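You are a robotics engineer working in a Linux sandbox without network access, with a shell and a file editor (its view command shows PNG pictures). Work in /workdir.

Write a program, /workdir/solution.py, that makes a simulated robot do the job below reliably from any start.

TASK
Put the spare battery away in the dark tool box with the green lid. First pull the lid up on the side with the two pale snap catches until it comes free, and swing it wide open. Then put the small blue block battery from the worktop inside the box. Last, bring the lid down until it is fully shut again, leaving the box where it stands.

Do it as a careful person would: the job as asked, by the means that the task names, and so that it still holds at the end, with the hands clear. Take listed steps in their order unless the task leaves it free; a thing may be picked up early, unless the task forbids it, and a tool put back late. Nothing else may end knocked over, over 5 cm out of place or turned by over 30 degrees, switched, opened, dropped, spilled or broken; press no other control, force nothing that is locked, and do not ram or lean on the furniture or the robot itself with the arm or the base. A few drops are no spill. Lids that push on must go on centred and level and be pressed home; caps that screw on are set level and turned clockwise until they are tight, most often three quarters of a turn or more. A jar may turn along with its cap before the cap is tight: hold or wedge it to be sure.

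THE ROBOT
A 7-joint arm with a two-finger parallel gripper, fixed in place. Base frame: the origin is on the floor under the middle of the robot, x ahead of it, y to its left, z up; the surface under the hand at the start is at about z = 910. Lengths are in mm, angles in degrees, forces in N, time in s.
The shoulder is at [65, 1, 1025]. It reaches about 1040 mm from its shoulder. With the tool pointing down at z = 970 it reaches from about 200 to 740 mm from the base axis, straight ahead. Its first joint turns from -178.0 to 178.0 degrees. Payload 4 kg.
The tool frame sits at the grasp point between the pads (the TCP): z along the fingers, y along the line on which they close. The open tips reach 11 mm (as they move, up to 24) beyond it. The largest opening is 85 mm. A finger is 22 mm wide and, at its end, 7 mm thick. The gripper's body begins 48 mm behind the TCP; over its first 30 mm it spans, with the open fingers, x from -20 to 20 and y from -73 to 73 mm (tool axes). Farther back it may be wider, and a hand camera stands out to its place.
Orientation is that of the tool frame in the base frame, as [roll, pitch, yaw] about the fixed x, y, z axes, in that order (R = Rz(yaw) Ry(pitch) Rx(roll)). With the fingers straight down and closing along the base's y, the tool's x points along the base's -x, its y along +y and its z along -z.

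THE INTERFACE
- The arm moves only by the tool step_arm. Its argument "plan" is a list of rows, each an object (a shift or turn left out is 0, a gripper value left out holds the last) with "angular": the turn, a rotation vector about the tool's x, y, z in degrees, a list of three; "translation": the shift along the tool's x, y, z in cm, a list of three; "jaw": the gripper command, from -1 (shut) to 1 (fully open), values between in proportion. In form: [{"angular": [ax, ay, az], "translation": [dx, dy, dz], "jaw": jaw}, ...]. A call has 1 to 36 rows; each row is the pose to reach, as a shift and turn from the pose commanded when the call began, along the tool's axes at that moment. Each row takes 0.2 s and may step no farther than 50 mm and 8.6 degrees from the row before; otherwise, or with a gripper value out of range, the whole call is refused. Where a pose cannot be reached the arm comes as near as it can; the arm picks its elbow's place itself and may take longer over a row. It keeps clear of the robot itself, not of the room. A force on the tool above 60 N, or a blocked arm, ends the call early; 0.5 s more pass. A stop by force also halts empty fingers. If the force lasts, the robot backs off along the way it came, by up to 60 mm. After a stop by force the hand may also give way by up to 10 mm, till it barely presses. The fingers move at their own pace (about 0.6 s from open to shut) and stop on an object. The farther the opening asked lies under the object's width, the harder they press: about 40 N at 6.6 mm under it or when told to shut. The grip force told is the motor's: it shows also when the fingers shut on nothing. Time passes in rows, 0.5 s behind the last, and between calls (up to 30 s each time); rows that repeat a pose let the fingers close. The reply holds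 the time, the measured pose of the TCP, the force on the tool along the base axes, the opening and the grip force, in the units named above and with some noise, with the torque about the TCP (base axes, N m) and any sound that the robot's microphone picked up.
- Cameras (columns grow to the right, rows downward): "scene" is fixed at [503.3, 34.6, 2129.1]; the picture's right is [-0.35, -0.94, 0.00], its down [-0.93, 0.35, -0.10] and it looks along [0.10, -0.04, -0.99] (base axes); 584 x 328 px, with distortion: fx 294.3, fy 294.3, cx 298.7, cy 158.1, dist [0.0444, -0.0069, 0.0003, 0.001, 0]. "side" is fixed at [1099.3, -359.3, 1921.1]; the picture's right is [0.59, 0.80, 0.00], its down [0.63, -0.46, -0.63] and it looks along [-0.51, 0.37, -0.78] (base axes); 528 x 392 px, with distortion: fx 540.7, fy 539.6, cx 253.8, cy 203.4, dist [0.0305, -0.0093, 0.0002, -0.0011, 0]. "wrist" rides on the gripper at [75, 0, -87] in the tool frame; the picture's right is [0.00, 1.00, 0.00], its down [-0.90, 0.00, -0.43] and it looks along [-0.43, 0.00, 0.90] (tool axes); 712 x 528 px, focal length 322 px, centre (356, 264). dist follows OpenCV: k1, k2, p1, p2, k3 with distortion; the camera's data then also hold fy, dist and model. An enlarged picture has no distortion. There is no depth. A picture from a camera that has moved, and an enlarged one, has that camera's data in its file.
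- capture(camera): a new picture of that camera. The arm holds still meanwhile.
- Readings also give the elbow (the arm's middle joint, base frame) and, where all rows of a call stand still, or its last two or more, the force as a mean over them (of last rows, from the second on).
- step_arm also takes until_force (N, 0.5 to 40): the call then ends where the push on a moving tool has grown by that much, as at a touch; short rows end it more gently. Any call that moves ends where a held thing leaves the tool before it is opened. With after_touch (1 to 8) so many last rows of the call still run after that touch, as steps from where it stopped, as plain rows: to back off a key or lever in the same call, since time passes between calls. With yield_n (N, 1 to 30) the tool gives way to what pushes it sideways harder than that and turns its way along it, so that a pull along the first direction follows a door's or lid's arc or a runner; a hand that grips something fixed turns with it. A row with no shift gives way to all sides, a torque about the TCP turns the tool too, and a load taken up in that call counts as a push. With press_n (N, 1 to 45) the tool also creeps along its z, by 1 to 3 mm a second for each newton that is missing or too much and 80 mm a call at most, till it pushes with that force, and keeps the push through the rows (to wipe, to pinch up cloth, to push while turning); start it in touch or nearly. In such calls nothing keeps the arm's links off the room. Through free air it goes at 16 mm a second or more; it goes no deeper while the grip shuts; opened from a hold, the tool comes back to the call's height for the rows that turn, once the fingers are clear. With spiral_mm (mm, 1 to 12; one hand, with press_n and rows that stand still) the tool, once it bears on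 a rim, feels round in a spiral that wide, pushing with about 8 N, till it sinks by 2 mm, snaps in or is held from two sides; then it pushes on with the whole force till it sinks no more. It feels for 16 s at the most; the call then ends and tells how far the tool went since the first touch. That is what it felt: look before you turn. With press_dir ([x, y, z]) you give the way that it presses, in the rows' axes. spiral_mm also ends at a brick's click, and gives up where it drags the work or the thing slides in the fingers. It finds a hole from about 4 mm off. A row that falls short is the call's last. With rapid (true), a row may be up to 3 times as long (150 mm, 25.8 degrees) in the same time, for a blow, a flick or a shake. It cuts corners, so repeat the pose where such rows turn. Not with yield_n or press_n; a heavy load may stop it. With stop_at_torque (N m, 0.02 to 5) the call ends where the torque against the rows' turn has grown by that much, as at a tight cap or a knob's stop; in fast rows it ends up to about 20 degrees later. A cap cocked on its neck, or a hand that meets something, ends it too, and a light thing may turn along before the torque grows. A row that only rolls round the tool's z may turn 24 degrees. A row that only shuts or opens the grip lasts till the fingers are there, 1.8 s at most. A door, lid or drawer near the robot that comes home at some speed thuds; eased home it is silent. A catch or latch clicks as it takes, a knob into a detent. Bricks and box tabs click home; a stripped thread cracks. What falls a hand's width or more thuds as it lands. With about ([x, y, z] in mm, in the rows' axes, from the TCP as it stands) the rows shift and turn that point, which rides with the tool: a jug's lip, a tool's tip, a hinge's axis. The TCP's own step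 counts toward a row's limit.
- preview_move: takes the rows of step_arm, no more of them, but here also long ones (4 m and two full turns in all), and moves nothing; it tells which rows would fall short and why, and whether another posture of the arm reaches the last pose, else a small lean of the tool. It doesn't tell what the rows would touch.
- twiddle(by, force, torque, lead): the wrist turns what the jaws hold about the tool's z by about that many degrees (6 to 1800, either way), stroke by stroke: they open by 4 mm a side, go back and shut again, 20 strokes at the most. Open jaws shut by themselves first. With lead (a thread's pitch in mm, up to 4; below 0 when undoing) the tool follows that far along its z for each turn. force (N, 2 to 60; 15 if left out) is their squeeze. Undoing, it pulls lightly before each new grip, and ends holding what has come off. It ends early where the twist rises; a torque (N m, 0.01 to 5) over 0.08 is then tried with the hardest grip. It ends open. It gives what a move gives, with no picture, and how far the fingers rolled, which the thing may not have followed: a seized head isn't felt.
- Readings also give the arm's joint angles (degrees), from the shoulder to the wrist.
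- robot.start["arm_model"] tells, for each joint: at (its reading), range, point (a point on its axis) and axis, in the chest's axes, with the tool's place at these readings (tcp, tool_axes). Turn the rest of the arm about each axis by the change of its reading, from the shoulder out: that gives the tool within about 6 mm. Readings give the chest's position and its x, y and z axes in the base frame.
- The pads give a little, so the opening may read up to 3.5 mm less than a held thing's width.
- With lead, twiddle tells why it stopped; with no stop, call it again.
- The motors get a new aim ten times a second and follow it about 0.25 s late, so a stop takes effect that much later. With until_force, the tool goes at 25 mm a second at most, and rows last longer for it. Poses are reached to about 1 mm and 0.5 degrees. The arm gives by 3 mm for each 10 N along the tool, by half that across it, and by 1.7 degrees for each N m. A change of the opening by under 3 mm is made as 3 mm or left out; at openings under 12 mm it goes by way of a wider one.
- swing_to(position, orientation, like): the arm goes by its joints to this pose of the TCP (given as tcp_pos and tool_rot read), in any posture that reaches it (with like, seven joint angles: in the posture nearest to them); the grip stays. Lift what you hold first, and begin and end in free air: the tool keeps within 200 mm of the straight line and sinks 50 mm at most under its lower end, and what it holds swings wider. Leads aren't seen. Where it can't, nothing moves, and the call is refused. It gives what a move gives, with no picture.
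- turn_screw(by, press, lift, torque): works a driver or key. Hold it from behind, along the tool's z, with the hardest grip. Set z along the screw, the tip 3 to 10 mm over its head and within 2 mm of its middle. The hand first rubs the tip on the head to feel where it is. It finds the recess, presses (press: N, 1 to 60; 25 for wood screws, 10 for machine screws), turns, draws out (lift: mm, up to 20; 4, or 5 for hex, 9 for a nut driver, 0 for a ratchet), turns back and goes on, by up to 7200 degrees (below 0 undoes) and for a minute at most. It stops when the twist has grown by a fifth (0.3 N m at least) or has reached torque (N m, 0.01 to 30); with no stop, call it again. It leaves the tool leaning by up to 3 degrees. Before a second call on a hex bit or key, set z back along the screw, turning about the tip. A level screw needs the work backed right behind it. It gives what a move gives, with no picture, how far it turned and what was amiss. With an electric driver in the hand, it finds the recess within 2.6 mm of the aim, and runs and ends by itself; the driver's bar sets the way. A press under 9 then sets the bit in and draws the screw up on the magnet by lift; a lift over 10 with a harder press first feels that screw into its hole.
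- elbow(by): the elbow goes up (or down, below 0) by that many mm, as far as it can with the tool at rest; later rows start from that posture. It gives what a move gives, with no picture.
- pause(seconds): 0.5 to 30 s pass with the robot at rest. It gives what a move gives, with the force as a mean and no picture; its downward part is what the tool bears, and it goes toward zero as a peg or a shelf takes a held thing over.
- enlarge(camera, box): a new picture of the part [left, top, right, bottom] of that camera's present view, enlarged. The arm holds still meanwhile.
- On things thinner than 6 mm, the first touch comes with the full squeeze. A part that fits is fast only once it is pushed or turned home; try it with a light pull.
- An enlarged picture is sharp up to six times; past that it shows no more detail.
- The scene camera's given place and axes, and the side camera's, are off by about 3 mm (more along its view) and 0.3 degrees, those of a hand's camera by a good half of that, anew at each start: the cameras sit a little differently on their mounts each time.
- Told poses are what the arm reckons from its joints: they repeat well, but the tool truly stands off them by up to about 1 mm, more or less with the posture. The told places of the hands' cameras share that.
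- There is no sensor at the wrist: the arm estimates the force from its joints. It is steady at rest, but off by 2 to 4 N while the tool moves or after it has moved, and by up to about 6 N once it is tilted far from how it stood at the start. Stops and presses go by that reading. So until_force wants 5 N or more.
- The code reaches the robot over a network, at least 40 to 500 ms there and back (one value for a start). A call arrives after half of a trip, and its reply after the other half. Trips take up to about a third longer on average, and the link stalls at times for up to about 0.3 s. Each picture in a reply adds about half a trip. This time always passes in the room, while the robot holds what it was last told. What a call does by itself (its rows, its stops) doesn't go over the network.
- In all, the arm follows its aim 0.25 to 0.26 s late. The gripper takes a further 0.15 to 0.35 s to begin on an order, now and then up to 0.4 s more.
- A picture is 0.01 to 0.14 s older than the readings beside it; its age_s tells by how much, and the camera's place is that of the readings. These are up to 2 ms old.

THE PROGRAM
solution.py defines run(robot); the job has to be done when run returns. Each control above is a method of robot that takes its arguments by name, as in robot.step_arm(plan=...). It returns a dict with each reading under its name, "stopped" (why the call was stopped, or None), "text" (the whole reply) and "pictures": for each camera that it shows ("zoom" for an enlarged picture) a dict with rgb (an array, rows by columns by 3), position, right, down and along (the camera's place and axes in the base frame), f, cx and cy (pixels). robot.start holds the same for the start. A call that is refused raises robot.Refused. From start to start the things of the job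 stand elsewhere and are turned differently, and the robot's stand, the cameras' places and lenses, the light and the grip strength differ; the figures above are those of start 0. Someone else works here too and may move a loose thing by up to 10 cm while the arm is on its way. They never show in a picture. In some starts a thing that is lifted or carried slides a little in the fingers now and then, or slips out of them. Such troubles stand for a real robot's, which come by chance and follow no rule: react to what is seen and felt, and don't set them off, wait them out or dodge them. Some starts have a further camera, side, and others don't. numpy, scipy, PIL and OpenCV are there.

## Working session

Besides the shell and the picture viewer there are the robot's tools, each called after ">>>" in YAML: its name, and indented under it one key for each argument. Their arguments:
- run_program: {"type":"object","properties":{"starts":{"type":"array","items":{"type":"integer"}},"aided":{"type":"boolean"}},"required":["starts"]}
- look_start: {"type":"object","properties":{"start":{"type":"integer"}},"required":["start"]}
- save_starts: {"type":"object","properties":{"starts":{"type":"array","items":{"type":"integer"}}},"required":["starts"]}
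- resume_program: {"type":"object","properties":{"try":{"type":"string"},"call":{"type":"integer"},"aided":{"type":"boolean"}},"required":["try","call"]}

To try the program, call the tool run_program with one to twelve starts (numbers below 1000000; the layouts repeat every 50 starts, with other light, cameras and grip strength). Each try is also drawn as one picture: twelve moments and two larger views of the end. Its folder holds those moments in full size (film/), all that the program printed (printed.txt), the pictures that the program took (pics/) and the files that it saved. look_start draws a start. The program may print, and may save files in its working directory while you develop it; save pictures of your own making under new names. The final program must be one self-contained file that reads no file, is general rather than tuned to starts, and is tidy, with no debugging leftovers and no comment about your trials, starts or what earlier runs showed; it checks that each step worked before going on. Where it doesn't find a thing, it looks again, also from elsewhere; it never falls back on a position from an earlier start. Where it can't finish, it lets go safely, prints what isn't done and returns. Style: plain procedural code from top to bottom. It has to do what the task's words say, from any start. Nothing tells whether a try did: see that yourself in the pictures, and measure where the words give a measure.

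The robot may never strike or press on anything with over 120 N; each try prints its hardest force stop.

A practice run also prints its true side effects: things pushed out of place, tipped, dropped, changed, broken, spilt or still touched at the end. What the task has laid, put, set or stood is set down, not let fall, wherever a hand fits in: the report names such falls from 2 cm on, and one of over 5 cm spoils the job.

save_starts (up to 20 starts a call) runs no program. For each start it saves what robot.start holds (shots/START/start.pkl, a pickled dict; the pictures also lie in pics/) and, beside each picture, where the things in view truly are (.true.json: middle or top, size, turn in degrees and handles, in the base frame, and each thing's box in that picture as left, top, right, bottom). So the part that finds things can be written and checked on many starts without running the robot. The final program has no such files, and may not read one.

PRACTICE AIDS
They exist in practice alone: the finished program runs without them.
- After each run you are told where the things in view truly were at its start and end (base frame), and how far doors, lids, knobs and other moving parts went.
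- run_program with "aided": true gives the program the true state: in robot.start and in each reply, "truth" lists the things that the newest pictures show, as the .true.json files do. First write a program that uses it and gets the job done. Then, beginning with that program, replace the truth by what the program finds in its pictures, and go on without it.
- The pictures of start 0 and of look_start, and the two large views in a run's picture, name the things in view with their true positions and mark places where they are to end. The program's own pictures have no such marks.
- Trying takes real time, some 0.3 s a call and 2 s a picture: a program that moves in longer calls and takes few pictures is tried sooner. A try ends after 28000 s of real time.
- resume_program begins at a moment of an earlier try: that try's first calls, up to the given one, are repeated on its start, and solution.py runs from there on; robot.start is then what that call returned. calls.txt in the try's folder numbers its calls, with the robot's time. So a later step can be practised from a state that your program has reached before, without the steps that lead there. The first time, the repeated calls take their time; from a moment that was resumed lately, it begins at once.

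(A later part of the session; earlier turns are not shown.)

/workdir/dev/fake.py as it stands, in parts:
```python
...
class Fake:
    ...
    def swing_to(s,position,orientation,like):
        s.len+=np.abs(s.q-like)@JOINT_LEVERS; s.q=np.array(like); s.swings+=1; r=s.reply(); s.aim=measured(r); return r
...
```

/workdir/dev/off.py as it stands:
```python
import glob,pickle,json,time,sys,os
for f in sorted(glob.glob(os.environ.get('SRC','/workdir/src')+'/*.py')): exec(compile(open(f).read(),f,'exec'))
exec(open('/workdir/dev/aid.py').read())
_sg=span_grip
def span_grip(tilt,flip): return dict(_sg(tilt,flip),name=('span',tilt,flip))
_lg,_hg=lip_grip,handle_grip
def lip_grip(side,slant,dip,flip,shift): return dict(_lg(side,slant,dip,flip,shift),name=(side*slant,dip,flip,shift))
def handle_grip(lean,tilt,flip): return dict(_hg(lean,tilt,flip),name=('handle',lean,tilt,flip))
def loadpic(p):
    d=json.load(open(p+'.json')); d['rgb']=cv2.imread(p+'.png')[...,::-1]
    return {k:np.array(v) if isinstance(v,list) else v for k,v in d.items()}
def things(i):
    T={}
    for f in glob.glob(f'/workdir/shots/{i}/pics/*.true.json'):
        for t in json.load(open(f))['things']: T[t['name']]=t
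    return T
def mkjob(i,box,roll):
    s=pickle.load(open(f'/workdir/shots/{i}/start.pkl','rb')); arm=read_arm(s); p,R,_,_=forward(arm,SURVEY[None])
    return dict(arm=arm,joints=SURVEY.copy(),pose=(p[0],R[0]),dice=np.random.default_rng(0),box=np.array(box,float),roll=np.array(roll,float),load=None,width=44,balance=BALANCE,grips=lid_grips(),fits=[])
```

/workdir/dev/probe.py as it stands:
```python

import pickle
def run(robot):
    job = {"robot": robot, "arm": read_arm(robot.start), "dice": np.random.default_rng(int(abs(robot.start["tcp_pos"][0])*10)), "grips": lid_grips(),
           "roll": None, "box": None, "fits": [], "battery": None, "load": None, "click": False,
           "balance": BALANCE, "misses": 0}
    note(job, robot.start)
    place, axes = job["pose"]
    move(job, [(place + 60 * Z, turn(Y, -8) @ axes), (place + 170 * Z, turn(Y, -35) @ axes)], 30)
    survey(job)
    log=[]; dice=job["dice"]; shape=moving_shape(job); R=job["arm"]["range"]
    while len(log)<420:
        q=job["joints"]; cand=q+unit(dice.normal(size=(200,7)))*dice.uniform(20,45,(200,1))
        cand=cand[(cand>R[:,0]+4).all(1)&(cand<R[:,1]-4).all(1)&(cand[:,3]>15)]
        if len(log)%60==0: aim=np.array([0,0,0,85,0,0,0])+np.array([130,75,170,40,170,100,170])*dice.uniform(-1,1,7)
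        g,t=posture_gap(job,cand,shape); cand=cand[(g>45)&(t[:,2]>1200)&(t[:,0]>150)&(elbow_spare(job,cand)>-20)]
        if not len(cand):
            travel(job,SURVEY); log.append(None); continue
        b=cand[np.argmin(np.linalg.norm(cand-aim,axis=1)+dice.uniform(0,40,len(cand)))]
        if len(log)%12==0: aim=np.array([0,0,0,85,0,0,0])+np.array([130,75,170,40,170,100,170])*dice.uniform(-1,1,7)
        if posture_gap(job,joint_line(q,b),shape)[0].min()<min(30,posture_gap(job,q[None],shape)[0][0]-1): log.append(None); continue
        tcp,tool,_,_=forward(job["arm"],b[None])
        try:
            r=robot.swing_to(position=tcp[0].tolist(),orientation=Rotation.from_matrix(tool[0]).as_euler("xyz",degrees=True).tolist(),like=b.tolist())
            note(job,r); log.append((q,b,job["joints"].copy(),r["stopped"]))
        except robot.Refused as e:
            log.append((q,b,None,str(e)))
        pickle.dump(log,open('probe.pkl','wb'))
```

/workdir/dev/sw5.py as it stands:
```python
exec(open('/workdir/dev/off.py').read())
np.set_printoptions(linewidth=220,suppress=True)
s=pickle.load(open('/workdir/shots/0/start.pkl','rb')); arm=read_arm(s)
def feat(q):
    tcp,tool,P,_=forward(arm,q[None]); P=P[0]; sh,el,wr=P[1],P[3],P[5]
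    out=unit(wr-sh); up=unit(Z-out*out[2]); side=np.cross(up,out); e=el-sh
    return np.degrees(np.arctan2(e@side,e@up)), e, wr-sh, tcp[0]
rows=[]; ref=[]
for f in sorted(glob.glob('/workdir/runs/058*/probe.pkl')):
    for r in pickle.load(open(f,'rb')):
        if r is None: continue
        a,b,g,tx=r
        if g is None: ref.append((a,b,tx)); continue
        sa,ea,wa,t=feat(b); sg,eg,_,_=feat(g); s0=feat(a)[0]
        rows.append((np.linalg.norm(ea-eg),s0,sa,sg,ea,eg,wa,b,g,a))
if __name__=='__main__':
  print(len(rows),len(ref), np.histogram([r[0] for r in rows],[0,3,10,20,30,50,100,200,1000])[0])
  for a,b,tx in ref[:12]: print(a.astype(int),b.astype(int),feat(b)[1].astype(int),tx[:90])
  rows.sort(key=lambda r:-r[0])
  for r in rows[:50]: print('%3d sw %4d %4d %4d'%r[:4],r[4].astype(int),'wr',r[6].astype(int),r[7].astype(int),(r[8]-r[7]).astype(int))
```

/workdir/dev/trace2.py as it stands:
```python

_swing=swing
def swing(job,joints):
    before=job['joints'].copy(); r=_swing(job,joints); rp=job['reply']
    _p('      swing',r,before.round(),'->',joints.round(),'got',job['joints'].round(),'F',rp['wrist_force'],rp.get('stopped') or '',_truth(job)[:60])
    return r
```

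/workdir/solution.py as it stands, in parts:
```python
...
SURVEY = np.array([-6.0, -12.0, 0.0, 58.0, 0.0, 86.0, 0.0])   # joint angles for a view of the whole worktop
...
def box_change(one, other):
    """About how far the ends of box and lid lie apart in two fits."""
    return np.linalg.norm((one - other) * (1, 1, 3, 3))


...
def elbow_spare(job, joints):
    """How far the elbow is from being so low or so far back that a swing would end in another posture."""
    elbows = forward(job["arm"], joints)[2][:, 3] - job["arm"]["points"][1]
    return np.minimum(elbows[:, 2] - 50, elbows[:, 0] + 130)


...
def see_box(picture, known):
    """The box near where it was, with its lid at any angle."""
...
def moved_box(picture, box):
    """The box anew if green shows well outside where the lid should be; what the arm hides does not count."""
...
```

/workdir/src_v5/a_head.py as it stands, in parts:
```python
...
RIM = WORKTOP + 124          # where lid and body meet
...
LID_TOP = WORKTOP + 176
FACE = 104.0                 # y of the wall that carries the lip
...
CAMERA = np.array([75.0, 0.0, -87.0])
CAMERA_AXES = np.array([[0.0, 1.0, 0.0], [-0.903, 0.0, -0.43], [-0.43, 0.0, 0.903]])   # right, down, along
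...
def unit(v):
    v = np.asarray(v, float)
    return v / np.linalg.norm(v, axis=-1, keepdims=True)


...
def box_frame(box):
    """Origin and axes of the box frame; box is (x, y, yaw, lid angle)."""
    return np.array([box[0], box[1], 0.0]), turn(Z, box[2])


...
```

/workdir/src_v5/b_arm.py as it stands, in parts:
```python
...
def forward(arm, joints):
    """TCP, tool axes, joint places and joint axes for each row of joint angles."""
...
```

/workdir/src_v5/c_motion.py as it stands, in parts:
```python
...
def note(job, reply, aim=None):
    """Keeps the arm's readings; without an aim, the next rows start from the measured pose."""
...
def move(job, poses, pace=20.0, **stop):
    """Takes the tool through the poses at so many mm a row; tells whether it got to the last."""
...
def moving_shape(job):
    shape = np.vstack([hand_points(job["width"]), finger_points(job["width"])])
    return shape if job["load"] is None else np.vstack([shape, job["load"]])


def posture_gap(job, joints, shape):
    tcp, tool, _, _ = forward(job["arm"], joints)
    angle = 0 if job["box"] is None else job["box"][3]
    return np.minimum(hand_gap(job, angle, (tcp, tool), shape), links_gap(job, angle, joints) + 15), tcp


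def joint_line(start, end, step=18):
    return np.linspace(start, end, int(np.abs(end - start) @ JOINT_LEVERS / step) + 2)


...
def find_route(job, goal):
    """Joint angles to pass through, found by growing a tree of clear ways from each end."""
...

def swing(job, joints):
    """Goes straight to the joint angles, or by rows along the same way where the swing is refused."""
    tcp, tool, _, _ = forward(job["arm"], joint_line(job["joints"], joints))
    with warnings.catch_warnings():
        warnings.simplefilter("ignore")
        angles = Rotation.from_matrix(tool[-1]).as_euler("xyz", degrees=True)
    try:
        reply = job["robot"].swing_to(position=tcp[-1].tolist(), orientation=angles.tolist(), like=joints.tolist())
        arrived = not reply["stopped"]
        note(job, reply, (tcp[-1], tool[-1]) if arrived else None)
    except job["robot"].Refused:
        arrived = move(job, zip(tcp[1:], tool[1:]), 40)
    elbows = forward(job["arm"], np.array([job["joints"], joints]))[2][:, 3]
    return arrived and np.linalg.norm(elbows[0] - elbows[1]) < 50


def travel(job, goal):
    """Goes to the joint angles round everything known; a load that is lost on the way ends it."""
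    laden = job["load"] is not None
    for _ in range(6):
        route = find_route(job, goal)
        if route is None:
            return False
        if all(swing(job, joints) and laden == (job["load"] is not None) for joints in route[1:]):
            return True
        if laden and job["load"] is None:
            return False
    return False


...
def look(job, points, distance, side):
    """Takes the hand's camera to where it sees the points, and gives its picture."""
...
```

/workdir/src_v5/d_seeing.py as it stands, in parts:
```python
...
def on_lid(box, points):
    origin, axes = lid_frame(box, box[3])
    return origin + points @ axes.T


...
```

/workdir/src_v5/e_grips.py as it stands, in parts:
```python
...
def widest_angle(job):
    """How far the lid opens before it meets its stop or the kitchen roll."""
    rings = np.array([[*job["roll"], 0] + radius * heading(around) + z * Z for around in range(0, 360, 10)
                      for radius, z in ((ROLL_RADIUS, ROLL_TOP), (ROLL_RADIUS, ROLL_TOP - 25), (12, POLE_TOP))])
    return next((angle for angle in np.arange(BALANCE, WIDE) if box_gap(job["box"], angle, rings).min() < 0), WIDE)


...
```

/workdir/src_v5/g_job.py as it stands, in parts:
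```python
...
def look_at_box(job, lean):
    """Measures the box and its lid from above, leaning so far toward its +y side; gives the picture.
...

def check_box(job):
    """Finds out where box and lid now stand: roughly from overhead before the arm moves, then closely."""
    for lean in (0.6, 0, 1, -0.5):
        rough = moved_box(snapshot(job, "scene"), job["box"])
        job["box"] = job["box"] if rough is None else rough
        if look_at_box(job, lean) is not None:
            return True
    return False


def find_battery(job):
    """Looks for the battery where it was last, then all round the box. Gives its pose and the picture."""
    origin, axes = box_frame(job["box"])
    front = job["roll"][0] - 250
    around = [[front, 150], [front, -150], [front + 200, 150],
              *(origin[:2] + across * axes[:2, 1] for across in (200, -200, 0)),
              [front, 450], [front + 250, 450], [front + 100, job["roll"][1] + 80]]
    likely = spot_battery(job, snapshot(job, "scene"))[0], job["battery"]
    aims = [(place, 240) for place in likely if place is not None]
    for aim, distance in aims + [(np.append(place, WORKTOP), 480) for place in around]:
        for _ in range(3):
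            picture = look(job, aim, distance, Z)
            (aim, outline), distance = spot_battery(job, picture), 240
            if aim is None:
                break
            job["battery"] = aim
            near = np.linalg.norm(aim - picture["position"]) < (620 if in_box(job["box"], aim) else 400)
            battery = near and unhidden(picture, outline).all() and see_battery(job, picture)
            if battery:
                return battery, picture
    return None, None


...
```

```bash
cd /workdir && cat > dev/lk.py <<'E'
exec(open('/workdir/dev/off.py').read())
LAY=pickle.load(open('/workdir/dev/lay50.pkl','rb'))
def swivel(job,q):
    P=forward(job['arm'],q[None])[2][0]; sh,el,wr=P[1],P[3],P[5]
    out=unit(wr-sh); up=unit(Z-out*out[2]); return abs(np.degrees(np.arctan2((el-sh)@np.cross(up,out),(el-sh)@up)))
got=[]
def travel(job,goal): got.append(goal); return True
def snapshot(job,camera='wrist'): return None
_pl=plan_look; cnt=[0]
def plan_look(*a): cnt[0]+=1; return _pl(*a)
for i in range(int(sys.argv[1]),50,2):
    b,r,_,_=LAY[i]; job=mkjob(i,b,r); out=[]
    for ang in (0,69,widest_angle(job)):
        job['box'][3]=ang; box=job['box']
        corners = on_lid(box, np.array(list(itertools.product((-200, 200), (-FACE, FACE), (RIM, LID_TOP)))))
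        for lean in (0.6,0):
            got.clear(); cnt[0]=0
            look(job,corners,450,Z+lean*box_frame(box)[1][:,1])
            if not got: out.append('  NONE   '); continue
            tcp,tool,_,_=forward(job['arm'],got[0][None]); eye=tcp[0]+tool[0]@CAMERA
            right,down,along=((corners-eye)@tool[0]@CAMERA_AXES.T).T
            fr=((np.abs(right)<along)&(down>-0.78*along)&(down<0.08*along)).sum()
            out.append('%d f%d s%3d'%(cnt[0],fr,swivel(job,got[0])))
    print('%2d'%i,' | '.join(out),flush=True)
E
(python3 dev/lk.py 0 > /tmp/lk0 & python3 dev/lk.py 1 > /tmp/lk1; wait); sort -n /tmp/lk0 /tmp/lk1
python3 - <<'E'
import sys; sys.argv=['x']; __name__='m'
exec(open('/workdir/dev/sw5.py').read())
S=np.array([[r[0],abs(r[2]),r[4][2]] for r in rows])
for a,b in ((0,20),(20,40),(40,55),(55,70),(70,90),(90,180)):
    m=(S[:,1]>=a)&(S[:,1]<b); print(a,b,m.sum(),(S[m,0]>30).mean().round(3),(S[m,0]>100).mean().round(3))
E
```

```text
 0 1 f8 s  1 | 1 f8 s  0 | 1 f8 s  1 | 1 f8 s  0 | 1 f8 s  9 | 1 f8 s  1
 1 1 f8 s  0 | 1 f8 s  1 | 1 f8 s  0 | 1 f8 s  0 | 1 f8 s  2 | 1 f8 s  4
 2 1 f8 s  4 | 1 f8 s  7 | 1 f8 s  3 | 1 f8 s  3 | 1 f8 s  2 | 1 f8 s  5
 3 1 f7 s  0 | 1 f8 s  1 | 1 f8 s  1 | 1 f8 s  4 | 1 f8 s 44 | 1 f8 s 17
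 4 1 f8 s 28 | 1 f8 s  1 | 1 f8 s 13 | 1 f8 s  0 | 1 f8 s  4 | 1 f8 s  1
 5 1 f8 s  1 | 1 f8 s  0 | 1 f8 s  1 | 1 f8 s  7 | 1 f8 s  8 | 1 f8 s  0
 6 1 f8 s  1 | 1 f8 s  0 | 1 f8 s  1 | 1 f8 s  2 | 1 f8 s  0 | 1 f8 s  9
 7 1 f8 s  1 | 1 f8 s  4 | 1 f8 s 15 | 1 f8 s  1 | 1 f8 s 12 | 1 f8 s  5
 8 1 f8 s  2 | 1 f8 s  0 | 1 f8 s 12 | 1 f8 s  0 | 1 f8 s 30 | 1 f8 s  1
 9 1 f8 s  3 | 1 f8 s  1 | 1 f8 s  1 | 1 f8 s  0 | 1 f8 s  8 | 1 f8 s  1
10 1 f8 s 36 | 1 f8 s  1 | 1 f8 s 18 | 1 f8 s  0 | 1 f8 s  9 | 1 f8 s  1
11 1 f8 s  3 | 1 f8 s  6 | 1 f8 s  3 | 1 f8 s  5 | 1 f8 s 14 | 1 f8 s  5
12 1 f8 s  2 | 1 f8 s  5 | 1 f8 s  2 | 1 f8 s  6 | 1 f8 s  2 | 1 f8 s 10
13 1 f8 s  0 | 1 f8 s  4 | 1 f8 s 11 | 1 f8 s  0 | 1 f8 s 13 | 1 f8 s  1
14 1 f8 s 31 | 1 f8 s  8 | 1 f8 s 25 | 1 f8 s  8 | 1 f8 s 15 | 1 f8 s  2
15 1 f8 s  0 | 1 f8 s  0 | 1 f8 s  0 | 1 f8 s  2 | 1 f8 s  1 | 1 f8 s  7
16 1 f8 s  7 | 1 f8 s  3 | 1 f8 s  0 | 1 f8 s  4 | 1 f8 s  0 | 1 f8 s  0
17 1 f8 s 13 | 1 f8 s  9 | 1 f8 s  8 | 1 f8 s  3 | 1 f8 s  9 | 1 f8 s  6
18 1 f8 s  2 | 1 f8 s  0 | 1 f8 s  2 | 1 f8 s  1 | 1 f8 s  6 | 1 f8 s  9
19 1 f8 s  0 | 1 f8 s  1 | 1 f8 s  0 | 1 f8 s  5 | 1 f8 s  0 | 1 f8 s  6
20 1 f8 s 14 | 1 f8 s  3 | 1 f8 s  3 | 1 f8 s  1 | 1 f8 s  0 | 1 f8 s 11
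21 1 f8 s  1 | 1 f8 s  2 | 1 f8 s  4 | 1 f8 s  0 | 1 f8 s  0 | 1 f8 s  5
22 1 f8 s  9 | 1 f8 s  0 | 1 f8 s  2 | 1 f8 s  2 | 1 f8 s  2 | 1 f8 s  9
23 1 f8 s  0 | 1 f8 s  0 | 1 f8 s  2 | 1 f8 s  0 | 1 f8 s 13 | 1 f8 s  0
24 1 f8 s  3 | 1 f8 s  0 | 1 f8 s  0 | 1 f8 s  0 | 1 f8 s  0 | 1 f8 s  0
25 1 f8 s  2 | 1 f8 s  0 | 1 f8 s  0 | 1 f8 s  1 | 1 f8 s  0 | 1 f8 s  7
26 1 f8 s  2 | 1 f8 s  1 | 1 f8 s  0 | 1 f8 s  0 | 1 f8 s  0 | 1 f8 s  3
27 1 f8 s  0 | 1 f8 s  5 | 1 f8 s  4 | 1 f8 s  5 | 1 f8 s 13 | 1 f8 s  0
28 1 f8 s 18 | 1 f8 s  5 | 1 f8 s  6 | 1 f8 s  2 | 1 f8 s  4 | 1 f8 s 15
29 1 f8 s  4 | 1 f8 s  1 | 1 f8 s  5 | 1 f8 s  3 | 1 f8 s  0 | 1 f8 s 12
30 1 f8 s  5 | 1 f8 s 12 | 1 f8 s  5 | 1 f8 s  6 | 1 f8 s  0 | 1 f8 s  1
31 1 f8 s 10 | 1 f8 s  2 | 1 f8 s  6 | 1 f8 s  0 | 1 f8 s 11 | 1 f8 s  1
32 1 f8 s 25 | 1 f8 s  2 | 1 f8 s  3 | 1 f8 s  0 | 1 f8 s  0 | 1 f8 s  1
33 1 f8 s  0 | 1 f8 s  0 | 1 f8 s 16 | 1 f8 s  0 | 1 f8 s 12 | 1 f8 s  4
34 1 f8 s  0 | 1 f8 s  8 | 1 f8 s  8 | 1 f8 s  3 | 1 f8 s 10 | 1 f8 s  3
35 1 f8 s 14 | 1 f8 s  3 | 1 f8 s  8 | 1 f8 s  7 | 1 f8 s  3 | 1 f8 s  1
36 1 f8 s  1 | 1 f8 s  7 | 1 f8 s 14 | 1 f8 s  1 | 1 f8 s  6 | 1 f8 s  1
37 1 f8 s  0 | 1 f8 s  3 | 1 f8 s  4 | 1 f8 s  0 | 1 f8 s 13 | 1 f8 s  3
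38 1 f8 s  8 | 1 f8 s  0 | 1 f8 s  0 | 1 f8 s  0 | 1 f8 s  3 | 1 f8 s  4
39 1 f8 s  5 | 1 f8 s  1 | 1 f8 s  2 | 1 f8 s  0 | 1 f8 s  8 | 1 f8 s  0
40 1 f8 s 13 | 1 f8 s  0 | 1 f6 s106 | 1 f7 s 32 |   NONE    |   NONE   
41 1 f8 s  5 | 1 f8 s 12 | 1 f8 s  3 | 1 f8 s  4 | 1 f8 s 10 | 1 f8 s  5
42 1 f8 s  0 | 1 f8 s  1 | 1 f8 s 11 | 1 f8 s  2 | 1 f8 s 10 | 1 f8 s  0
43 1 f8 s  9 | 1 f8 s  1 | 1 f8 s  0 | 1 f8 s  1 | 1 f8 s  7 | 1 f8 s  1
44 1 f8 s  2 | 1 f8 s  6 | 1 f8 s  1 | 1 f8 s  2 | 1 f8 s  0 | 1 f8 s  7
45 1 f8 s  5 | 1 f8 s  3 | 1 f8 s  1 | 1 f8 s  0 | 1 f8 s 16 | 1 f8 s  2
46 1 f8 s  0 | 1 f8 s  9 | 1 f8 s  2 | 1 f8 s  7 | 1 f8 s 14 | 1 f8 s  8
47 1 f8 s  1 | 1 f8 s  8 | 1 f8 s  0 | 1 f8 s  0 | 1 f8 s  2 | 1 f8 s  0
48 1 f8 s  0 | 1 f8 s  4 | 1 f8 s  2 | 1 f8 s  2 | 1 f8 s  6 | 1 f8 s  0
49 1 f8 s  1 | 1 f8 s  4 | 1 f8 s  1 | 1 f8 s 10 | 1 f8 s  2 | 1 f8 s  3
0 20 719 0.0 0.0
20 40 253 0.004 0.0
40 55 101 0.04 0.01
55 70 71 0.127 0.0
70 90 40 0.25 0.1
90 180 55 0.2 0.145
```

```bash
cd /workdir && cat > dev/lk2.py <<'E'
exec(open('/workdir/dev/off.py').read())
np.set_printoptions(precision=2,suppress=True,linewidth=200)
LAY=pickle.load(open('/workdir/dev/lay50.pkl','rb'))
b,r,_,_=LAY[40]; job=mkjob(40,b,r); print(b)
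def swivel(job,q):
    P=forward(job['arm'],q[None])[2][0]; sh,el,wr=P[1],P[3],P[5]
    out=unit(wr-sh); up=unit(Z-out*out[2]); return abs(np.degrees(np.arctan2((el-sh)@np.cross(up,out),(el-sh)@up)))
for ang in (69,105):
  job['box'][3]=ang; box=job['box']
  corners = on_lid(box, np.array(list(itertools.product((-200, 200), (-FACE, FACE), (RIM, LID_TOP)))))
  for d in (450,330):
    for name,side in (('Z',Z),('Z+X',Z+X),('Z+Y',Z+Y),('Z-Y',Z-Y),('Z+2Y',Z+2*Y),('Z+X+Y',Z+X+Y),('Z-X',Z-X)):
        t=time.time(); P=plan_look(job,corners,d,side); o=''
        if len(P):
            tcp,tool,_,_=forward(job['arm'],P[0][None]); eye=tcp[0]+tool[0]@CAMERA
            right,down,along=((corners-eye)@tool[0]@CAMERA_AXES.T).T
            fr=((np.abs(right)<along)&(down>-0.78*along)&(down<0.08*along)).sum()
            o='f%d s%d eye %s q %s'%(fr,swivel(job,P[0]),eye.round(),P[0].round())
        print(ang,d,name,len(P),o,'%.1fs'%(time.time()-t))
E
python3 dev/lk2.py
```

```text
[ 513.   -135.   -101.89   -0.  ]
69 450 Z 1 f7 s35 eye [ 289. -149. 1469.] q [ -7. -18.  29.  65. -12. 108.  17.] 0.1s
69 450 Z+X 2 f7 s19 eye [ 303. -112. 1472.] q [-10. -18.  12.  65.  -3. 107.  -1.] 0.1s
69 450 Z+Y 1 f6 s50 eye [ 401.  190. 1358.] q [ -93.  -39. -107.   63.   26.  112.  -62.] 0.1s
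69 450 Z-Y 0  0.1s
69 450 Z+2Y 0  0.1s
69 450 Z+X+Y 9 f6 s54 eye [ 435.  201. 1274.] q [-101.  -52. -110.   68.   25.  107.  -76.] 0.1s
69 450 Z-X 0  0.1s
69 330 Z 11 f8 s12 eye [ 336. -114. 1467.] q [ -8. -12.  16.  60.  -4. 111.  10.] 0.1s
69 330 Z+X 10 f4 s3 eye [ 372. -138. 1405.] q [-14.  -8.   9.  67.  -6. 106. -16.] 0.1s
69 330 Z+Y 0  0.1s
69 330 Z-Y 5 f6 s21 eye [ 304. -200. 1420.] q [-12. -13.  35.  70. -21. 108.  -4.] 0.1s
69 330 Z+2Y 3 f6 s57 eye [ 412.  194. 1272.] q [ -97.  -53. -105.   73.   23.  102.  -86.] 0.1s
69 330 Z+X+Y 4 f7 s5 eye [ 355.  -48. 1466.] q [ -8. -11.  -6.  59.  12. 112.   1.] 0.1s
69 330 Z-X 6 f8 s70 eye [ 190.  -95. 1424.] q [ 38. -24.  27.  60.  19. 107. 169.] 0.1s
105 450 Z 0  0.1s
105 450 Z+X 1 f4 s86 eye [ 286.  213. 1324.] q [ -89.  -57.  -75.   64.    5.  109. -120.] 0.1s
105 450 Z+Y 0  0.1s
105 450 Z-Y 0  0.1s
105 450 Z+2Y 0  0.1s
105 450 Z+X+Y 3 f7 s116 eye [ 255.  190. 1317.] q [ -94.  -61.  -46.   65.  -14.  108. -150.] 0.1s
105 450 Z-X 0  0.1s
105 330 Z 0  0.1s
105 330 Z+X 2 f7 s110 eye [ 258.  169. 1330.] q [ -94.  -57.  -48.   65.  -12.  108. -149.] 0.1s
105 330 Z+Y 1 f8 s103 eye [ 230.   95. 1382.] q [ -90.  -40.  -40.   63.  -16.  110. -160.] 0.1s
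105 330 Z-Y 0  0.1s
105 330 Z+2Y 0  0.1s
105 330 Z+X+Y 0  0.1s
105 330 Z-X 0  0.1s
```

```bash
cd /workdir && python3 - <<'E'
import re
p='src/c_motion.py'; s=open(p).read()
old=s[s.index('def swing(job, joints):'):s.index('def travel(job, goal):')]
new='''def elbow_offset(job, joints):
    """The way from where the elbow is to where these joint angles have it."""
    return np.diff(forward(job["arm"], np.array([job["joints"], joints]))[2][:, 3], axis=0)[0]


def swing(job, joints):
    """Goes straight to the joint angles, or by rows along the same way where the swing is refused.

    The arm picks its elbow's place itself, so an elbow that ends too high or too low is put right.
    """
    tcp, tool, _, _ = forward(job["arm"], joint_line(job["joints"], joints))
    with warnings.catch_warnings():
        warnings.simplefilter("ignore")
        angles = Rotation.from_matrix(tool[-1]).as_euler("xyz", degrees=True)
    try:
        reply = job["robot"].swing_to(position=tcp[-1].tolist(), orientation=angles.tolist(), like=joints.tolist())
        arrived = not reply["stopped"]
        note(job, reply, (tcp[-1], tool[-1]) if arrived else None)
    except job["robot"].Refused:
        arrived = move(job, zip(tcp[1:], tool[1:]), 40)
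    offset = elbow_offset(job, joints)
    if arrived and np.linalg.norm(offset) > 25 and abs(offset[2]) > 10 and np.abs(joints - job["joints"]).max() < 60:
        note(job, job["robot"].elbow(by=float(offset[2])))
    return arrived and np.linalg.norm(elbow_offset(job, joints)) < 50


'''
open(p,'w').write(s.replace(old,new))
p='dev/probe.py'; s=open(p).read()
s=s.replace('''note(job,r); log.append((q,b,job["joints"].copy(),r["stopped"]))''','''note(job,r); g=job["joints"].copy(); log.append((q,b,g,r["stopped"]))
            off=elbow_offset(job,b); p0=job["pose"]
            if np.linalg.norm(off)>25 and abs(off[2])>10 and np.abs(b-g).max()<60:
                r=robot.elbow(by=float(off[2])); note(job,r)
                print(b.round(),off.round(),'->',elbow_offset(job,b).round(),'tcp moved %.1f'%np.linalg.norm(job["pose"][0]-p0[0]),r["stopped"],[l for l in r["text"].split("\\n") if 'elbow' in l and not l.startswith('elbow:')],file=OUT,flush=True)''')
s=s.replace('import pickle','import pickle\nOUT=open("elbow.txt","w")').replace('len(log)<420','len(log)<260')
s=s.replace("aim=np.array([0,0,0,85,0,0,0])+np.array([130,75,170,40,170,100,170])*dice.uniform(-1,1,7)","aim=np.array([0,55,0,85,0,0,0])+np.array([110,20,0,40,170,100,170])*dice.uniform(-1,1,7); aim[2]=dice.choice([-1,1])*dice.uniform(80,140)")
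open('dev/probe2.py','w').write(s)
E
cat src/*.py dev/probe2.py > solution.py
```

```text
(no output)
```

>>> run_program:
  starts: [140]

```text
start 140: the program ran to its end; ended at 785 s after 316 calls; force stops 0; side effects: none; picture: runs/059_start140/film.png
truly, at the start (base frame, mm): tool box lid middle [514.0, -135.0, 1077.0], turned to -0.0 degrees (shut 0.0, open 105.0); new battery middle [420.0, 268.0, 918.0], turned -2.0 degrees; tool box middle [513.0, -135.0, 971.0], turned 78.0 degrees; roasting trivet middle [695.0, 200.0, 922.0], turned -90.0 degrees
truly, at the end (base frame, mm): tool box lid middle [514.0, -135.0, 1077.0], turned to -0.0 degrees (shut 0.0, open 105.0); new battery middle [420.0, 268.0, 918.0], turned -2.0 degrees; tool box middle [513.0, -135.0, 971.0], turned 78.0 degrees; hood light button middle [578.0, 838.0, 1866.0], slid to -0.0 (shut 0.0, open 2.0); right grease filter flap middle [772.0, 738.0, 1851.0], turned to 0.3 degrees (shut 0.0, open 70.0); hood high speed button middle [578.0, 868.0, 1866.0], slid to -0.0 (shut 0.0, open 2.0); hood low speed button middle [578.0, 898.0, 1866.0], slid to -0.0 (shut 0.0, open 2.0); hood stop button middle [578.0, 928.0, 1866.0], slid to -0.0 (shut 0.0, open 2.0)
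truly, parts that move: tool box lid turns from 0 (shut) to 105 (open) degrees: -0 at the start, -0 to -0 on the way, -0 at the end; microwave door turns from 0 (shut) to 95 (open) degrees: 0 at the start, 0 to 0 on the way, 0 at the end; pepper mill head turns from 0 (shut) to 360 (open) degrees: -0 at the start, -0 to -0 on the way, -0 at the end; microwave time dial turns from 0 (shut) to 300 (open) degrees: 0 at the start, 0 to 0 on the way, 0 at the end; microwave stop button slides from 0 (shut) to 2 (open) mm: -0 at the start, -0 to -0 on the way, -0 at the end; microwave start button slides from 0 (shut) to 2 (open) mm: -0 at the start, -0 to -0 on the way, -0 at the end; front side wall socket switch turns from 0 (shut) to 16 (open) degrees: 16 at the start, 16 to 16 on the way, 16 at the end; back side wall socket switch turns from 0 (shut) to 16 (open) degrees: 16 at the start, 16 to 16 on the way, 16 at the end
```

```bash
cd /workdir && cut -c1-230 runs/059_start140/elbow.txt
```

```text
[  29.   64. -110.   59.   73.  -55.  -50.] [  96.   37. -129.] -> [ 0.  0. -1.] tcp moved 0.6 None []
[  30.   73. -126.   73.   88.  -66.  -75.] [ -0.  28. -34.] -> [-0.  3. -3.] tcp moved 0.8 None []
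[  16.   45. -104.   54.   84.  -28. -131.] [ 27.  13. -25.] -> [ 7.  5. -7.] tcp moved 0.5 None []
[   5.   50. -126.   66.  101.   29. -114.] [ 36.  31. -36.] -> [ 4.  3. -4.] tcp moved 0.6 None []
[ -18.   46. -119.   69.  130.   35.  -82.] [ 29.   7. -23.] -> [-4. -1.  3.] tcp moved 0.6 None []
[ 14.  62. -99.  83.  94. -14.  -3.] [ 18.   9. -32.] -> [ 3.  2. -7.] tcp moved 0.2 None []
[-25.  62. -94.  52.  80. -44. -40.] [ 36. -31. -68.] -> [ 1.  0. -1.] tcp moved 1.1 None []
[-33.  59. -90.  58.  62. -61. -44.] [ 31. -38. -62.] -> [0. 1. 0.] tcp moved 1.2 None []
[ -46.   72. -106.   82.   76.  -66.  -52.] [ 32. -17. -75.] -> [ 2. -1. -7.] tcp moved 1.1 None []
[-56.  70. -93.  82.  58. -84. -51.] [  9. -11. -34.] -> [ 3. -2. -9.] tcp moved 0.9 None []
[-85.  44. -98. 103.  34. -88. -81.] [  7. -23. -20.] -> [-1.  4.  3.] tcp moved 0.3 None []
[ -77.   56. -111.   75.   29.  -68.  -19.] [ 34. -68. -80.] -> [ 5. -4. -7.] tcp moved 0.6 None []
[ -76.   61. -111.   81.   40.  -52.    6.] [  39.  -94. -119.] -> [ 1. -0. -1.] tcp moved 0.9 None []
[ -74.   59. -118.   76.   35.  -39.   45.] [  56. -141. -143.] -> [-3.  1.  2.] tcp moved 0.9 None []
[ -69.   61. -120.   65.   44.  -47.   58.] [  60.  -83. -114.] -> [ 7. -2. -7.] tcp moved 0.6 None []
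[ -62.   58. -114.   67.   50.  -56.   75.] [  56.  -74. -101.] -> [ 2. -1. -2.] tcp moved 0.7 None []
[-74.  58. -99.  68.  55. -53.  72.] [ 11. -76. -89.] -> [-0. -0. -0.] tcp moved 0.2 None []
[-89.  58. -96.  70.  63. -40.  91.] [  2. -25. -35.] -> [ 1. -3. -4.] tcp moved 0.6 None []
[-110.   48.  -99.   72.   62.  -43.   88.] [-25. -65. -60.] -> [-0. -6. -6.] tcp moved 0.6 None []
[-82.  51. -94.  56.  52. -56.  80.] [  2. -42. -43.] -> [ 2. -4. -5.] tcp moved 0.8 None []
[-105.   48. -103.   57.   69.  -48.   85.] [ -5. -39. -37.] -> [ 0. -7. -7.] tcp moved 0.6 None []
[ 41.  29. 102.  80.  69. -48. -50.] [ 38.  27. -24.] -> [ 7.  5. -5.] tcp moved 0.8 None []
[ 33.  35. 116.  78.  71. -50. -42.] [ 54.  12. -33.] -> [-3.  0.  2.] tcp moved 1.1 None []
[ 24.  34. 132.  86.  74. -55. -25.] [ 44. -13. -22.] -> [-1.  1.  1.] tcp moved 0.2 None []
[ 41.  39. 136. 103.  84.   5. -36.] [ 61.  -4. -30.] -> [ 5. -1. -3.] tcp moved 0.2 None []
[  -6.   37. -110.   79.   29.  -46. -145.] [ 53.  11. -31.] -> [-4. -1.  3.] tcp moved 0.5 None []
[  26.   63. -115.   49.  -62.   21.   27.] [  64.   37. -101.] -> [ 1.  1. -3.] tcp moved 0.7 None []
[   4.   54. -102.   69.  -74.   40.   19.] [ 106.   -7. -100.] -> [ 3.  1. -4.] tcp moved 0.6 None []
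[ -8.  50. 109.  46. -82. -66.  31.] [ 16.  -8. -19.] -> [ 3. -2. -4.] tcp moved 0.4 None []
[-15.  47. 104.  70. -82. -74.   9.] [ 38. -16. -39.] -> [ 2. -2. -3.] tcp moved 0.8 None []
[-12.  43. 105.  63. -78. -76.  30.] [ 41. -16. -37.] -> [-1.  0.  1.] tcp moved 0.3 None []
[ -1.  59. 117.  54. -58. -73. -22.] [ 15. -12. -25.] -> [ 0. -0. -0.] tcp moved 0.5 None []
[ 31.  68.  94.  45. -35. -51. -89.] [ 13.  13. -40.] -> [-1. -0.  2.] tcp moved 0.8 None []
[  63.   60.   90.   75.  -36.  -28. -160.] [  8.  34. -50.] -> [ 0.  0. -1.] tcp moved 0.2 None []
[-42.  42. 105.  62. -43. -66.   8.] [ 17. -25. -24.] -> [ 1. -3. -2.] tcp moved 0.1 None []
[-34.  50. 114.  72. -43. -68.  24.] [ 12. -23. -26.] -> [ 2. -6. -6.] tcp moved 0.9 None []
[-33.  43. 120.  63. -39. -76.   1.] [  8. -21. -16.] -> [ 1. -5. -3.] tcp moved 0.5 None []
[ -32.   52.  112.   50. -103.  -61.  -89.] [ 19. -27. -36.] -> [-1. -1.  0.] tcp moved 0.9 None []
[-44.  54. 122.  46. -91. -49. -89.] [ 16. -44. -51.] -> [ 0. -3. -3.] tcp moved 0.7 None []
[ -41.   53.  122.   53.  -90.  -63. -104.] [ 18. -49. -53.] -> [-0. -3. -3.] tcp moved 0.4 None []
[ -30.   52.  118.   56.  -97.  -52. -116.] [ 21. -30. -39.] -> [-0. -0.  0.] tcp moved 0.8 None []
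[  13.   54.  117.   52. -147.  -55.   11.] [ 53.  -6. -58.] -> [ 4. -2. -5.] tcp moved 0.2 None []
```

```bash
cd /workdir && python3 - <<'E'
p='src/c_motion.py'; s=open(p).read()
s=s.replace('''note(job, job["robot"].elbow(by=float(offset[2])))''','''note(job, job["robot"].elbow(by=float(offset[2])), job["pose"])''')
open(p,'w').write(s)
p='src/g_job.py'; s=open(p).read()
old=s[s.index('def check_box(job):'):s.index('def find_battery(job):')]
new='''def check_box(job):
    """Finds out where box and lid now stand: roughly from overhead before the arm moves, then closely.

    Where the hand's camera gets no view of the lid, the overhead one has to do, with the arm turned aside.
    """
    for lean in (0.6, 0, 1, -0.5):
        rough = moved_box(snapshot(job, "scene"), job["box"])
        job["box"] = job["box"] if rough is None else rough
        if look_at_box(job, lean) is not None:
            return True
    for swivel in (60, -35, 90):
        travel(job, SURVEY + swivel * np.eye(7)[0])
        seen = see_box(snapshot(job, "scene"), job["box"])
        if seen is not None:
            unmoved = np.append(job["box"][:3], seen[3])
            job["box"] = unmoved if box_change(seen, unmoved) < 15 else seen
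            return True
    return False


'''
open(p,'w').write(s.replace(old,new))
E
cat > dev/lk3.py <<'E'
exec(open('/workdir/dev/off.py').read())
np.set_printoptions(precision=1,suppress=True,linewidth=200)
LAY=pickle.load(open('/workdir/dev/lay50.pkl','rb'))
b,r,_,_=LAY[40]; job=mkjob(40,b,r); job['box'][3]=105
for sw in (60,-35,90):
    q=SURVEY+sw*np.eye(7)[0]; print(sw,posture_gap(job,q[None],moving_shape(job)),elbow_spare(job,q[None]),find_route(job,q) is not None)
for e in pickle.load(open('/workdir/runs/057_start140/out.pkl','rb')):
    if e['camera']=='scene' and e['box'] is not None: print(e['box'],e['pose'][0],see_box(e['pic'],e['box']))
E
python3 dev/lk3.py; cat src/*.py dev/trace.py dev/trace2.py > solution.py
```

```text
60 (array([-5.5]), array([[ 275.7,  299. , 1447.3]])) [83.3] True
-35 (array([33.9]), array([[ 339.2, -240.9, 1447.3]])) [60.9] True
90 (array([-43.]), array([[  97.3,  366.7, 1447.3]])) [126.6] True
[ 513.7 -133.   258.2    0. ] [ 318.9 -114.4 1390.5] [ 506.8 -129.2  257.8    0. ]
[ 513.7 -133.   258.2    0. ] [ 638.6 -159.1 1069. ] None
[ 510.8 -132.4  258.2   69. ] [ 456.9 -121.2 1264.7] [ 510.  -128.4  258.1   69.6]
[ 511.4 -132.8  258.1   68.9] [ 488.3 -134.8 1268. ] [ 510.5 -128.6  258.    69.8]
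[ 510.4 -132.6  258.1  103. ] [ 344.9 -104.4 1274.8] [ 506.1 -127.9  257.9  105. ]
[ 508.  -127.6  258.2  105. ] [ 242.8  135.6 1315. ] [ 506.4 -126.9  258.   105. ]
[ 508.  -127.6  258.2  105. ] [434.7 269.8 972.4] [ 506.4 -127.   258.   105. ]
[ 508.  -127.6  258.2  105. ] [ 507.1 -166.6 1087.6] [ 506.6 -127.4  258.2  105. ]
[ 508.  -127.6  258.2  105. ] [ 334.2  -98.2 1272.5] [ 506.3 -127.1  258.   105. ]
[ 508.  -127.6  258.2  105. ] [ 334.2  -98.2 1272.5] [ 506.4 -127.   258.   105. ]
[ 508.  -127.6  258.2  105. ] [ 334.2  -98.2 1272.5] [ 506.3 -127.   258.   105. ]
[ 508.  -127.6  258.2  105. ] [ 334.2  -98.2 1272.5] [ 506.4 -127.   258.   105. ]
```

```bash
cd /workdir && python3 - <<'E'
p='src/g_job.py'; s=open(p).read()
old=s[s.index('    for swivel in (60, -35, 90):'):s.index('def find_battery(job):')]
new='''    for swivel in (25, -35, 0):
        seen = see_box(snapshot(job, "scene"), job["box"])
        if seen is not None:
            unmoved = np.append(job["box"][:3], seen[3])
            job["box"] = unmoved if box_change(seen, unmoved) < 15 else seen
            return True
        travel(job, SURVEY + swivel * np.eye(7)[0])
    return False


'''
s=s.replace(old,new).replace("the overhead one has to do, with the arm turned aside.","the overhead one has to do.")
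open(p,'w').write(s)
E
cat src/*.py dev/trace.py dev/trace2.py > solution.py
```

```text
(no output)
```

>>> run_program:
  starts: [140,190,240,110,115,138,124]

```text
start 140: the program ran to its end; ended at 530 s after 218 calls; force stops 0; side effects: none; picture: runs/060_start140/film.png
truly, at the start (base frame, mm): tool box lid middle [514.0, -135.0, 1077.0], turned to -0.0 degrees (shut 0.0, open 105.0); new battery middle [420.0, 268.0, 918.0], turned -2.0 degrees; tool box middle [513.0, -135.0, 971.0], turned 78.0 degrees; roasting trivet middle [695.0, 200.0, 922.0], turned -90.0 degrees
truly, at the end (base frame, mm): tool box lid middle [508.0, -132.0, 1077.0], turned to -0.0 degrees (shut 0.0, open 105.0); new battery middle [490.0, -126.0, 922.0], turned 49.0 degrees; tool box middle [507.0, -132.0, 971.0], turned 78.0 degrees
truly, parts that move: tool box lid turns from 0 (shut) to 105 (open) degrees: -0 at the start, -0 to 105 on the way, -0 at the end; front side wall socket switch turns from 0 (shut) to 16 (open) degrees: 16 at the start, 16 to 16 on the way, 16 at the end; utensil drawer slides from 0 (shut) to 430 (open) mm: 0 at the start, 0 to 0 on the way, 0 at the end; microwave stop button slides from 0 (shut) to 2 (open) mm: -0 at the start, -0 to -0 on the way, -0 at the end; microwave time dial turns from 0 (shut) to 300 (open) degrees: 0 at the start, 0 to 0 on the way, 0 at the end; microwave start button slides from 0 (shut) to 2 (open) mm: -0 at the start, -0 to -0 on the way, -0 at the end; microwave door turns from 0 (shut) to 95 (open) degrees: 0 at the start, 0 to 0 on the way, 0 at the end; back side wall socket switch turns from 0 (shut) to 16 (open) degrees: 16 at the start, 16 to 16 on the way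, 16 at the end
Done: the battery is in the tool box and the lid is shut.

start 190: the program ran to its end; ended at 311 s after 138 calls; force stops 0; side effects: tool box tipped; tool box was pushed out of place; picture: runs/060_start190/film.png
truly, at the start (base frame, mm): tool box lid middle [514.0, -135.0, 1077.0], turned to -0.0 degrees (shut 0.0, open 105.0); new battery middle [420.0, 268.0, 918.0], turned -2.0 degrees; tool box middle [513.0, -135.0, 971.0], turned 78.0 degrees; roasting trivet middle [695.0, 200.0, 922.0], turned -90.0 degrees
truly, at the end (base frame, mm): tool box lid middle [262.0, -68.0, 945.0], turned to 105.0 degrees (shut 0.0, open 105.0); new battery middle [420.0, 268.0, 918.0], turned -2.0 degrees; tool box middle [480.0, -93.0, 1025.0], turned 83.0 degrees
truly, parts that move: tool box lid turns from 0 (shut) to 105 (open) degrees: -0 at the start, -0 to 105 on the way, 105 at the end
Not done: the lid could not be opened.

start 240: the program ran to its end; ended at 498 s after 226 calls; force stops 0; side effects: none; picture: runs/060_start240/film.png
truly, at the start (base frame, mm): tool box lid middle [514.0, -135.0, 1077.0], turned to -0.0 degrees (shut 0.0, open 105.0); new battery middle [420.0, 268.0, 918.0], turned -2.0 degrees; tool box middle [513.0, -135.0, 971.0], turned 78.0 degrees; roasting trivet middle [695.0, 200.0, 922.0], turned -90.0 degrees
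truly, at the end (base frame, mm): tool box lid middle [513.0, -133.0, 1077.0], turned to -0.0 degrees (shut 0.0, open 105.0); new battery middle [512.0, -131.0, 922.0], turned 78.0 degrees; tool box middle [512.0, -133.0, 971.0], turned 78.0 degrees
truly, parts that move: tool box lid turns from 0 (shut) to 105 (open) degrees: -0 at the start, -0 to 105 on the way, -0 at the end; microwave door turns from 0 (shut) to 95 (open) degrees: 0 at the start, 0 to 0 on the way, 0 at the end; pepper mill head turns from 0 (shut) to 360 (open) degrees: -0 at the start, -0 to -0 on the way, -0 at the end; cutlery drawer slides from 0 (shut) to 430 (open) mm: 0 at the start, 0 to 0 on the way, 0 at the end; utensil drawer slides from 0 (shut) to 430 (open) mm: 0 at the start, 0 to 0 on the way, 0 at the end
The lip could not be used, so the lid was moved by its carrying handle.
Done: the battery is in the tool box and the lid is shut.

start 110: the program ran to its end; ended at 400 s after 174 calls; force stops 0; side effects: none; picture: runs/060_start110/film.png
truly, at the start (base frame, mm): tool box lid middle [490.0, -167.0, 1077.0], turned to -0.0 degrees (shut 0.0, open 105.0); new battery middle [413.0, 267.0, 918.0], turned 6.0 degrees; tool box middle [491.0, -167.0, 971.0], turned -85.0 degrees; utensil drawer middle [615.0, -296.0, 800.0], slid to 0.0 (shut 0.0, open 430.0); roasting trivet middle [745.0, 200.0, 922.0], turned -90.0 degrees
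truly, at the end (base frame, mm): tool box lid middle [493.0, -167.0, 1077.0], turned to -0.0 degrees (shut 0.0, open 105.0); new battery middle [493.0, -164.0, 922.0], turned -85.0 degrees; tool box middle [494.0, -167.0, 971.0], turned -85.0 degrees
truly, parts that move: tool box lid turns from 0 (shut) to 105 (open) degrees: -0 at the start, -0 to 105 on the way, -0 at the end; utensil drawer slides from 0 (shut) to 430 (open) mm: 0 at the start, 0 to 0 on the way, 0 at the end; cutlery drawer slides from 0 (shut) to 430 (open) mm: 0 at the start, 0 to 0 on the way, 0 at the end; microwave door turns from 0 (shut) to 95 (open) degrees: 0 at the start, 0 to 0 on the way, 0 at the end; microwave time dial turns from 0 (shut) to 300 (open) degrees: 0 at the start, 0 to 0 on the way, 0 at the end; microwave stop button slides from 0 (shut) to 2 (open) mm: -0 at the start, -0 to -0 on the way, -0 at the end; microwave start button slides from 0 (shut) to 2 (open) mm: -0 at the start, -0 to -0 on the way, -0 at the end; plate drawer slides from 0 (shut) to 430 (open) mm: 0 at the start, 0 to 0 on the way, 0 at the end
Done: the battery is in the tool box and the lid is shut.

start 115: the program ran to its end; ended at 328 s after 130 calls; force stops 0; side effects: none; picture: runs/060_start115/film.png
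truly, at the start (base frame, mm): tool box lid middle [862.0, -152.0, 1077.0], turned to -0.0 degrees (shut 0.0, open 105.0); new battery middle [579.0, 165.0, 918.0], turned 138.0 degrees; tool box middle [862.0, -151.0, 971.0], turned -1.0 degrees
truly, at the end (base frame, mm): tool box lid middle [863.0, -151.0, 1077.0], turned to -0.0 degrees (shut 0.0, open 105.0); new battery middle [819.0, -150.0, 922.0], turned 179.0 degrees; tool box middle [863.0, -150.0, 971.0], turned -1.0 degrees
truly, parts that move: tool box lid turns from 0 (shut) to 105 (open) degrees: -0 at the start, -0 to 105 on the way, -0 at the end; cutlery drawer slides from 0 (shut) to 430 (open) mm: 0 at the start, 0 to 0 on the way, 0 at the end; microwave door turns from 0 (shut) to 95 (open) degrees: 0 at the start, 0 to 0 on the way, 0 at the end; microwave time dial turns from 0 (shut) to 300 (open) degrees: 0 at the start, 0 to 0 on the way, 0 at the end; microwave stop button slides from 0 (shut) to 2 (open) mm: -0 at the start, -0 to -0 on the way, -0 at the end; microwave start button slides from 0 (shut) to 2 (open) mm: -0 at the start, -0 to -0 on the way, -0 at the end; utensil drawer slides from 0 (shut) to 430 (open) mm: 0 at the start, 0 to 0 on the way, 0 at the end; pepper mill head turns from 0 (shut) to 360 (open) degrees: -0 at the start, -0 to -0 on the way, -0 at the end
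Done: the battery is in the tool box and the lid is shut.

start 138: the program ran to its end; ended at 307 s after 152 calls; force stops 0; side effects: none; picture: runs/060_start138/film.png
truly, at the start (base frame, mm): tool box lid middle [595.0, -211.0, 1077.0], turned to -0.0 degrees (shut 0.0, open 105.0); new battery middle [596.0, 50.0, 918.0], turned 125.0 degrees; tool box middle [595.0, -210.0, 971.0], turned 6.0 degrees; roasting trivet middle [745.0, 200.0, 922.0], turned -90.0 degrees; cutlery drawer middle [615.0, 279.0, 800.0], slid to 0.0 (shut 0.0, open 430.0)
truly, at the end (base frame, mm): tool box lid middle [596.0, -206.0, 1077.0], turned to -0.0 degrees (shut 0.0, open 105.0); new battery middle [480.0, -241.0, 927.0], turned 52.0 degrees; tool box middle [596.0, -205.0, 971.0], turned 6.0 degrees
truly, parts that move: tool box lid turns from 0 (shut) to 105 (open) degrees: -0 at the start, -0 to 105 on the way, -0 at the end; cutlery drawer slides from 0 (shut) to 430 (open) mm: 0 at the start, 0 to 0 on the way, 0 at the end; utensil drawer slides from 0 (shut) to 430 (open) mm: 0 at the start, 0 to 0 on the way, 0 at the end; front side wall socket switch turns from 0 (shut) to 16 (open) degrees: 16 at the start, 16 to 16 on the way, 16 at the end; back side wall socket switch turns from 0 (shut) to 16 (open) degrees: 16 at the start, 16 to 16 on the way, 16 at the end
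The battery slipped out of the fingers.
Done: the battery is in the tool box and the lid is shut.

start 124: the program ran to its end; ended at 236 s after 112 calls; force stops 0; side effects: none; picture: runs/060_start124/film.png
truly, at the start (base frame, mm): tool box lid middle [604.0, -222.0, 1077.0], turned to -0.0 degrees (shut 0.0, open 105.0); new battery middle [643.0, -18.0, 918.0], turned 95.0 degrees; tool box middle [604.0, -221.0, 971.0], turned -15.0 degrees; roasting trivet middle [745.0, 150.0, 922.0], turned -90.0 degrees; cutlery drawer middle [615.0, 229.0, 800.0], slid to 0.0 (shut 0.0, open 430.0); wire trivet middle [720.0, 400.0, 921.0], turned -90.0 degrees
truly, at the end (base frame, mm): tool box lid middle [604.0, -221.0, 1077.0], turned to -0.0 degrees (shut 0.0, open 105.0); new battery middle [615.0, -223.0, 922.0], turned 165.0 degrees; tool box middle [604.0, -220.0, 971.0], turned -15.0 degrees
truly, parts that move: tool box lid turns from 0 (shut) to 105 (open) degrees: -0 at the start, -0 to 105 on the way, -0 at the end; cutlery drawer slides from 0 (shut) to 430 (open) mm: 0 at the start, 0 to 0 on the way, 0 at the end; utensil drawer slides from 0 (shut) to 430 (open) mm: 0 at the start, 0 to 0 on the way, 0 at the end; front side wall socket switch turns from 0 (shut) to 16 (open) degrees: 16 at the start, 16 to 16 on the way, 16 at the end; microwave door turns from 0 (shut) to 95 (open) degrees: 0 at the start, 0 to 0 on the way, 0 at the end; tea towel drawer slides from 0 (shut) to 430 (open) mm: 0 at the start, 0 to 0 on the way, 0 at the end
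Done: the battery is in the tool box and the lid is shut.
```

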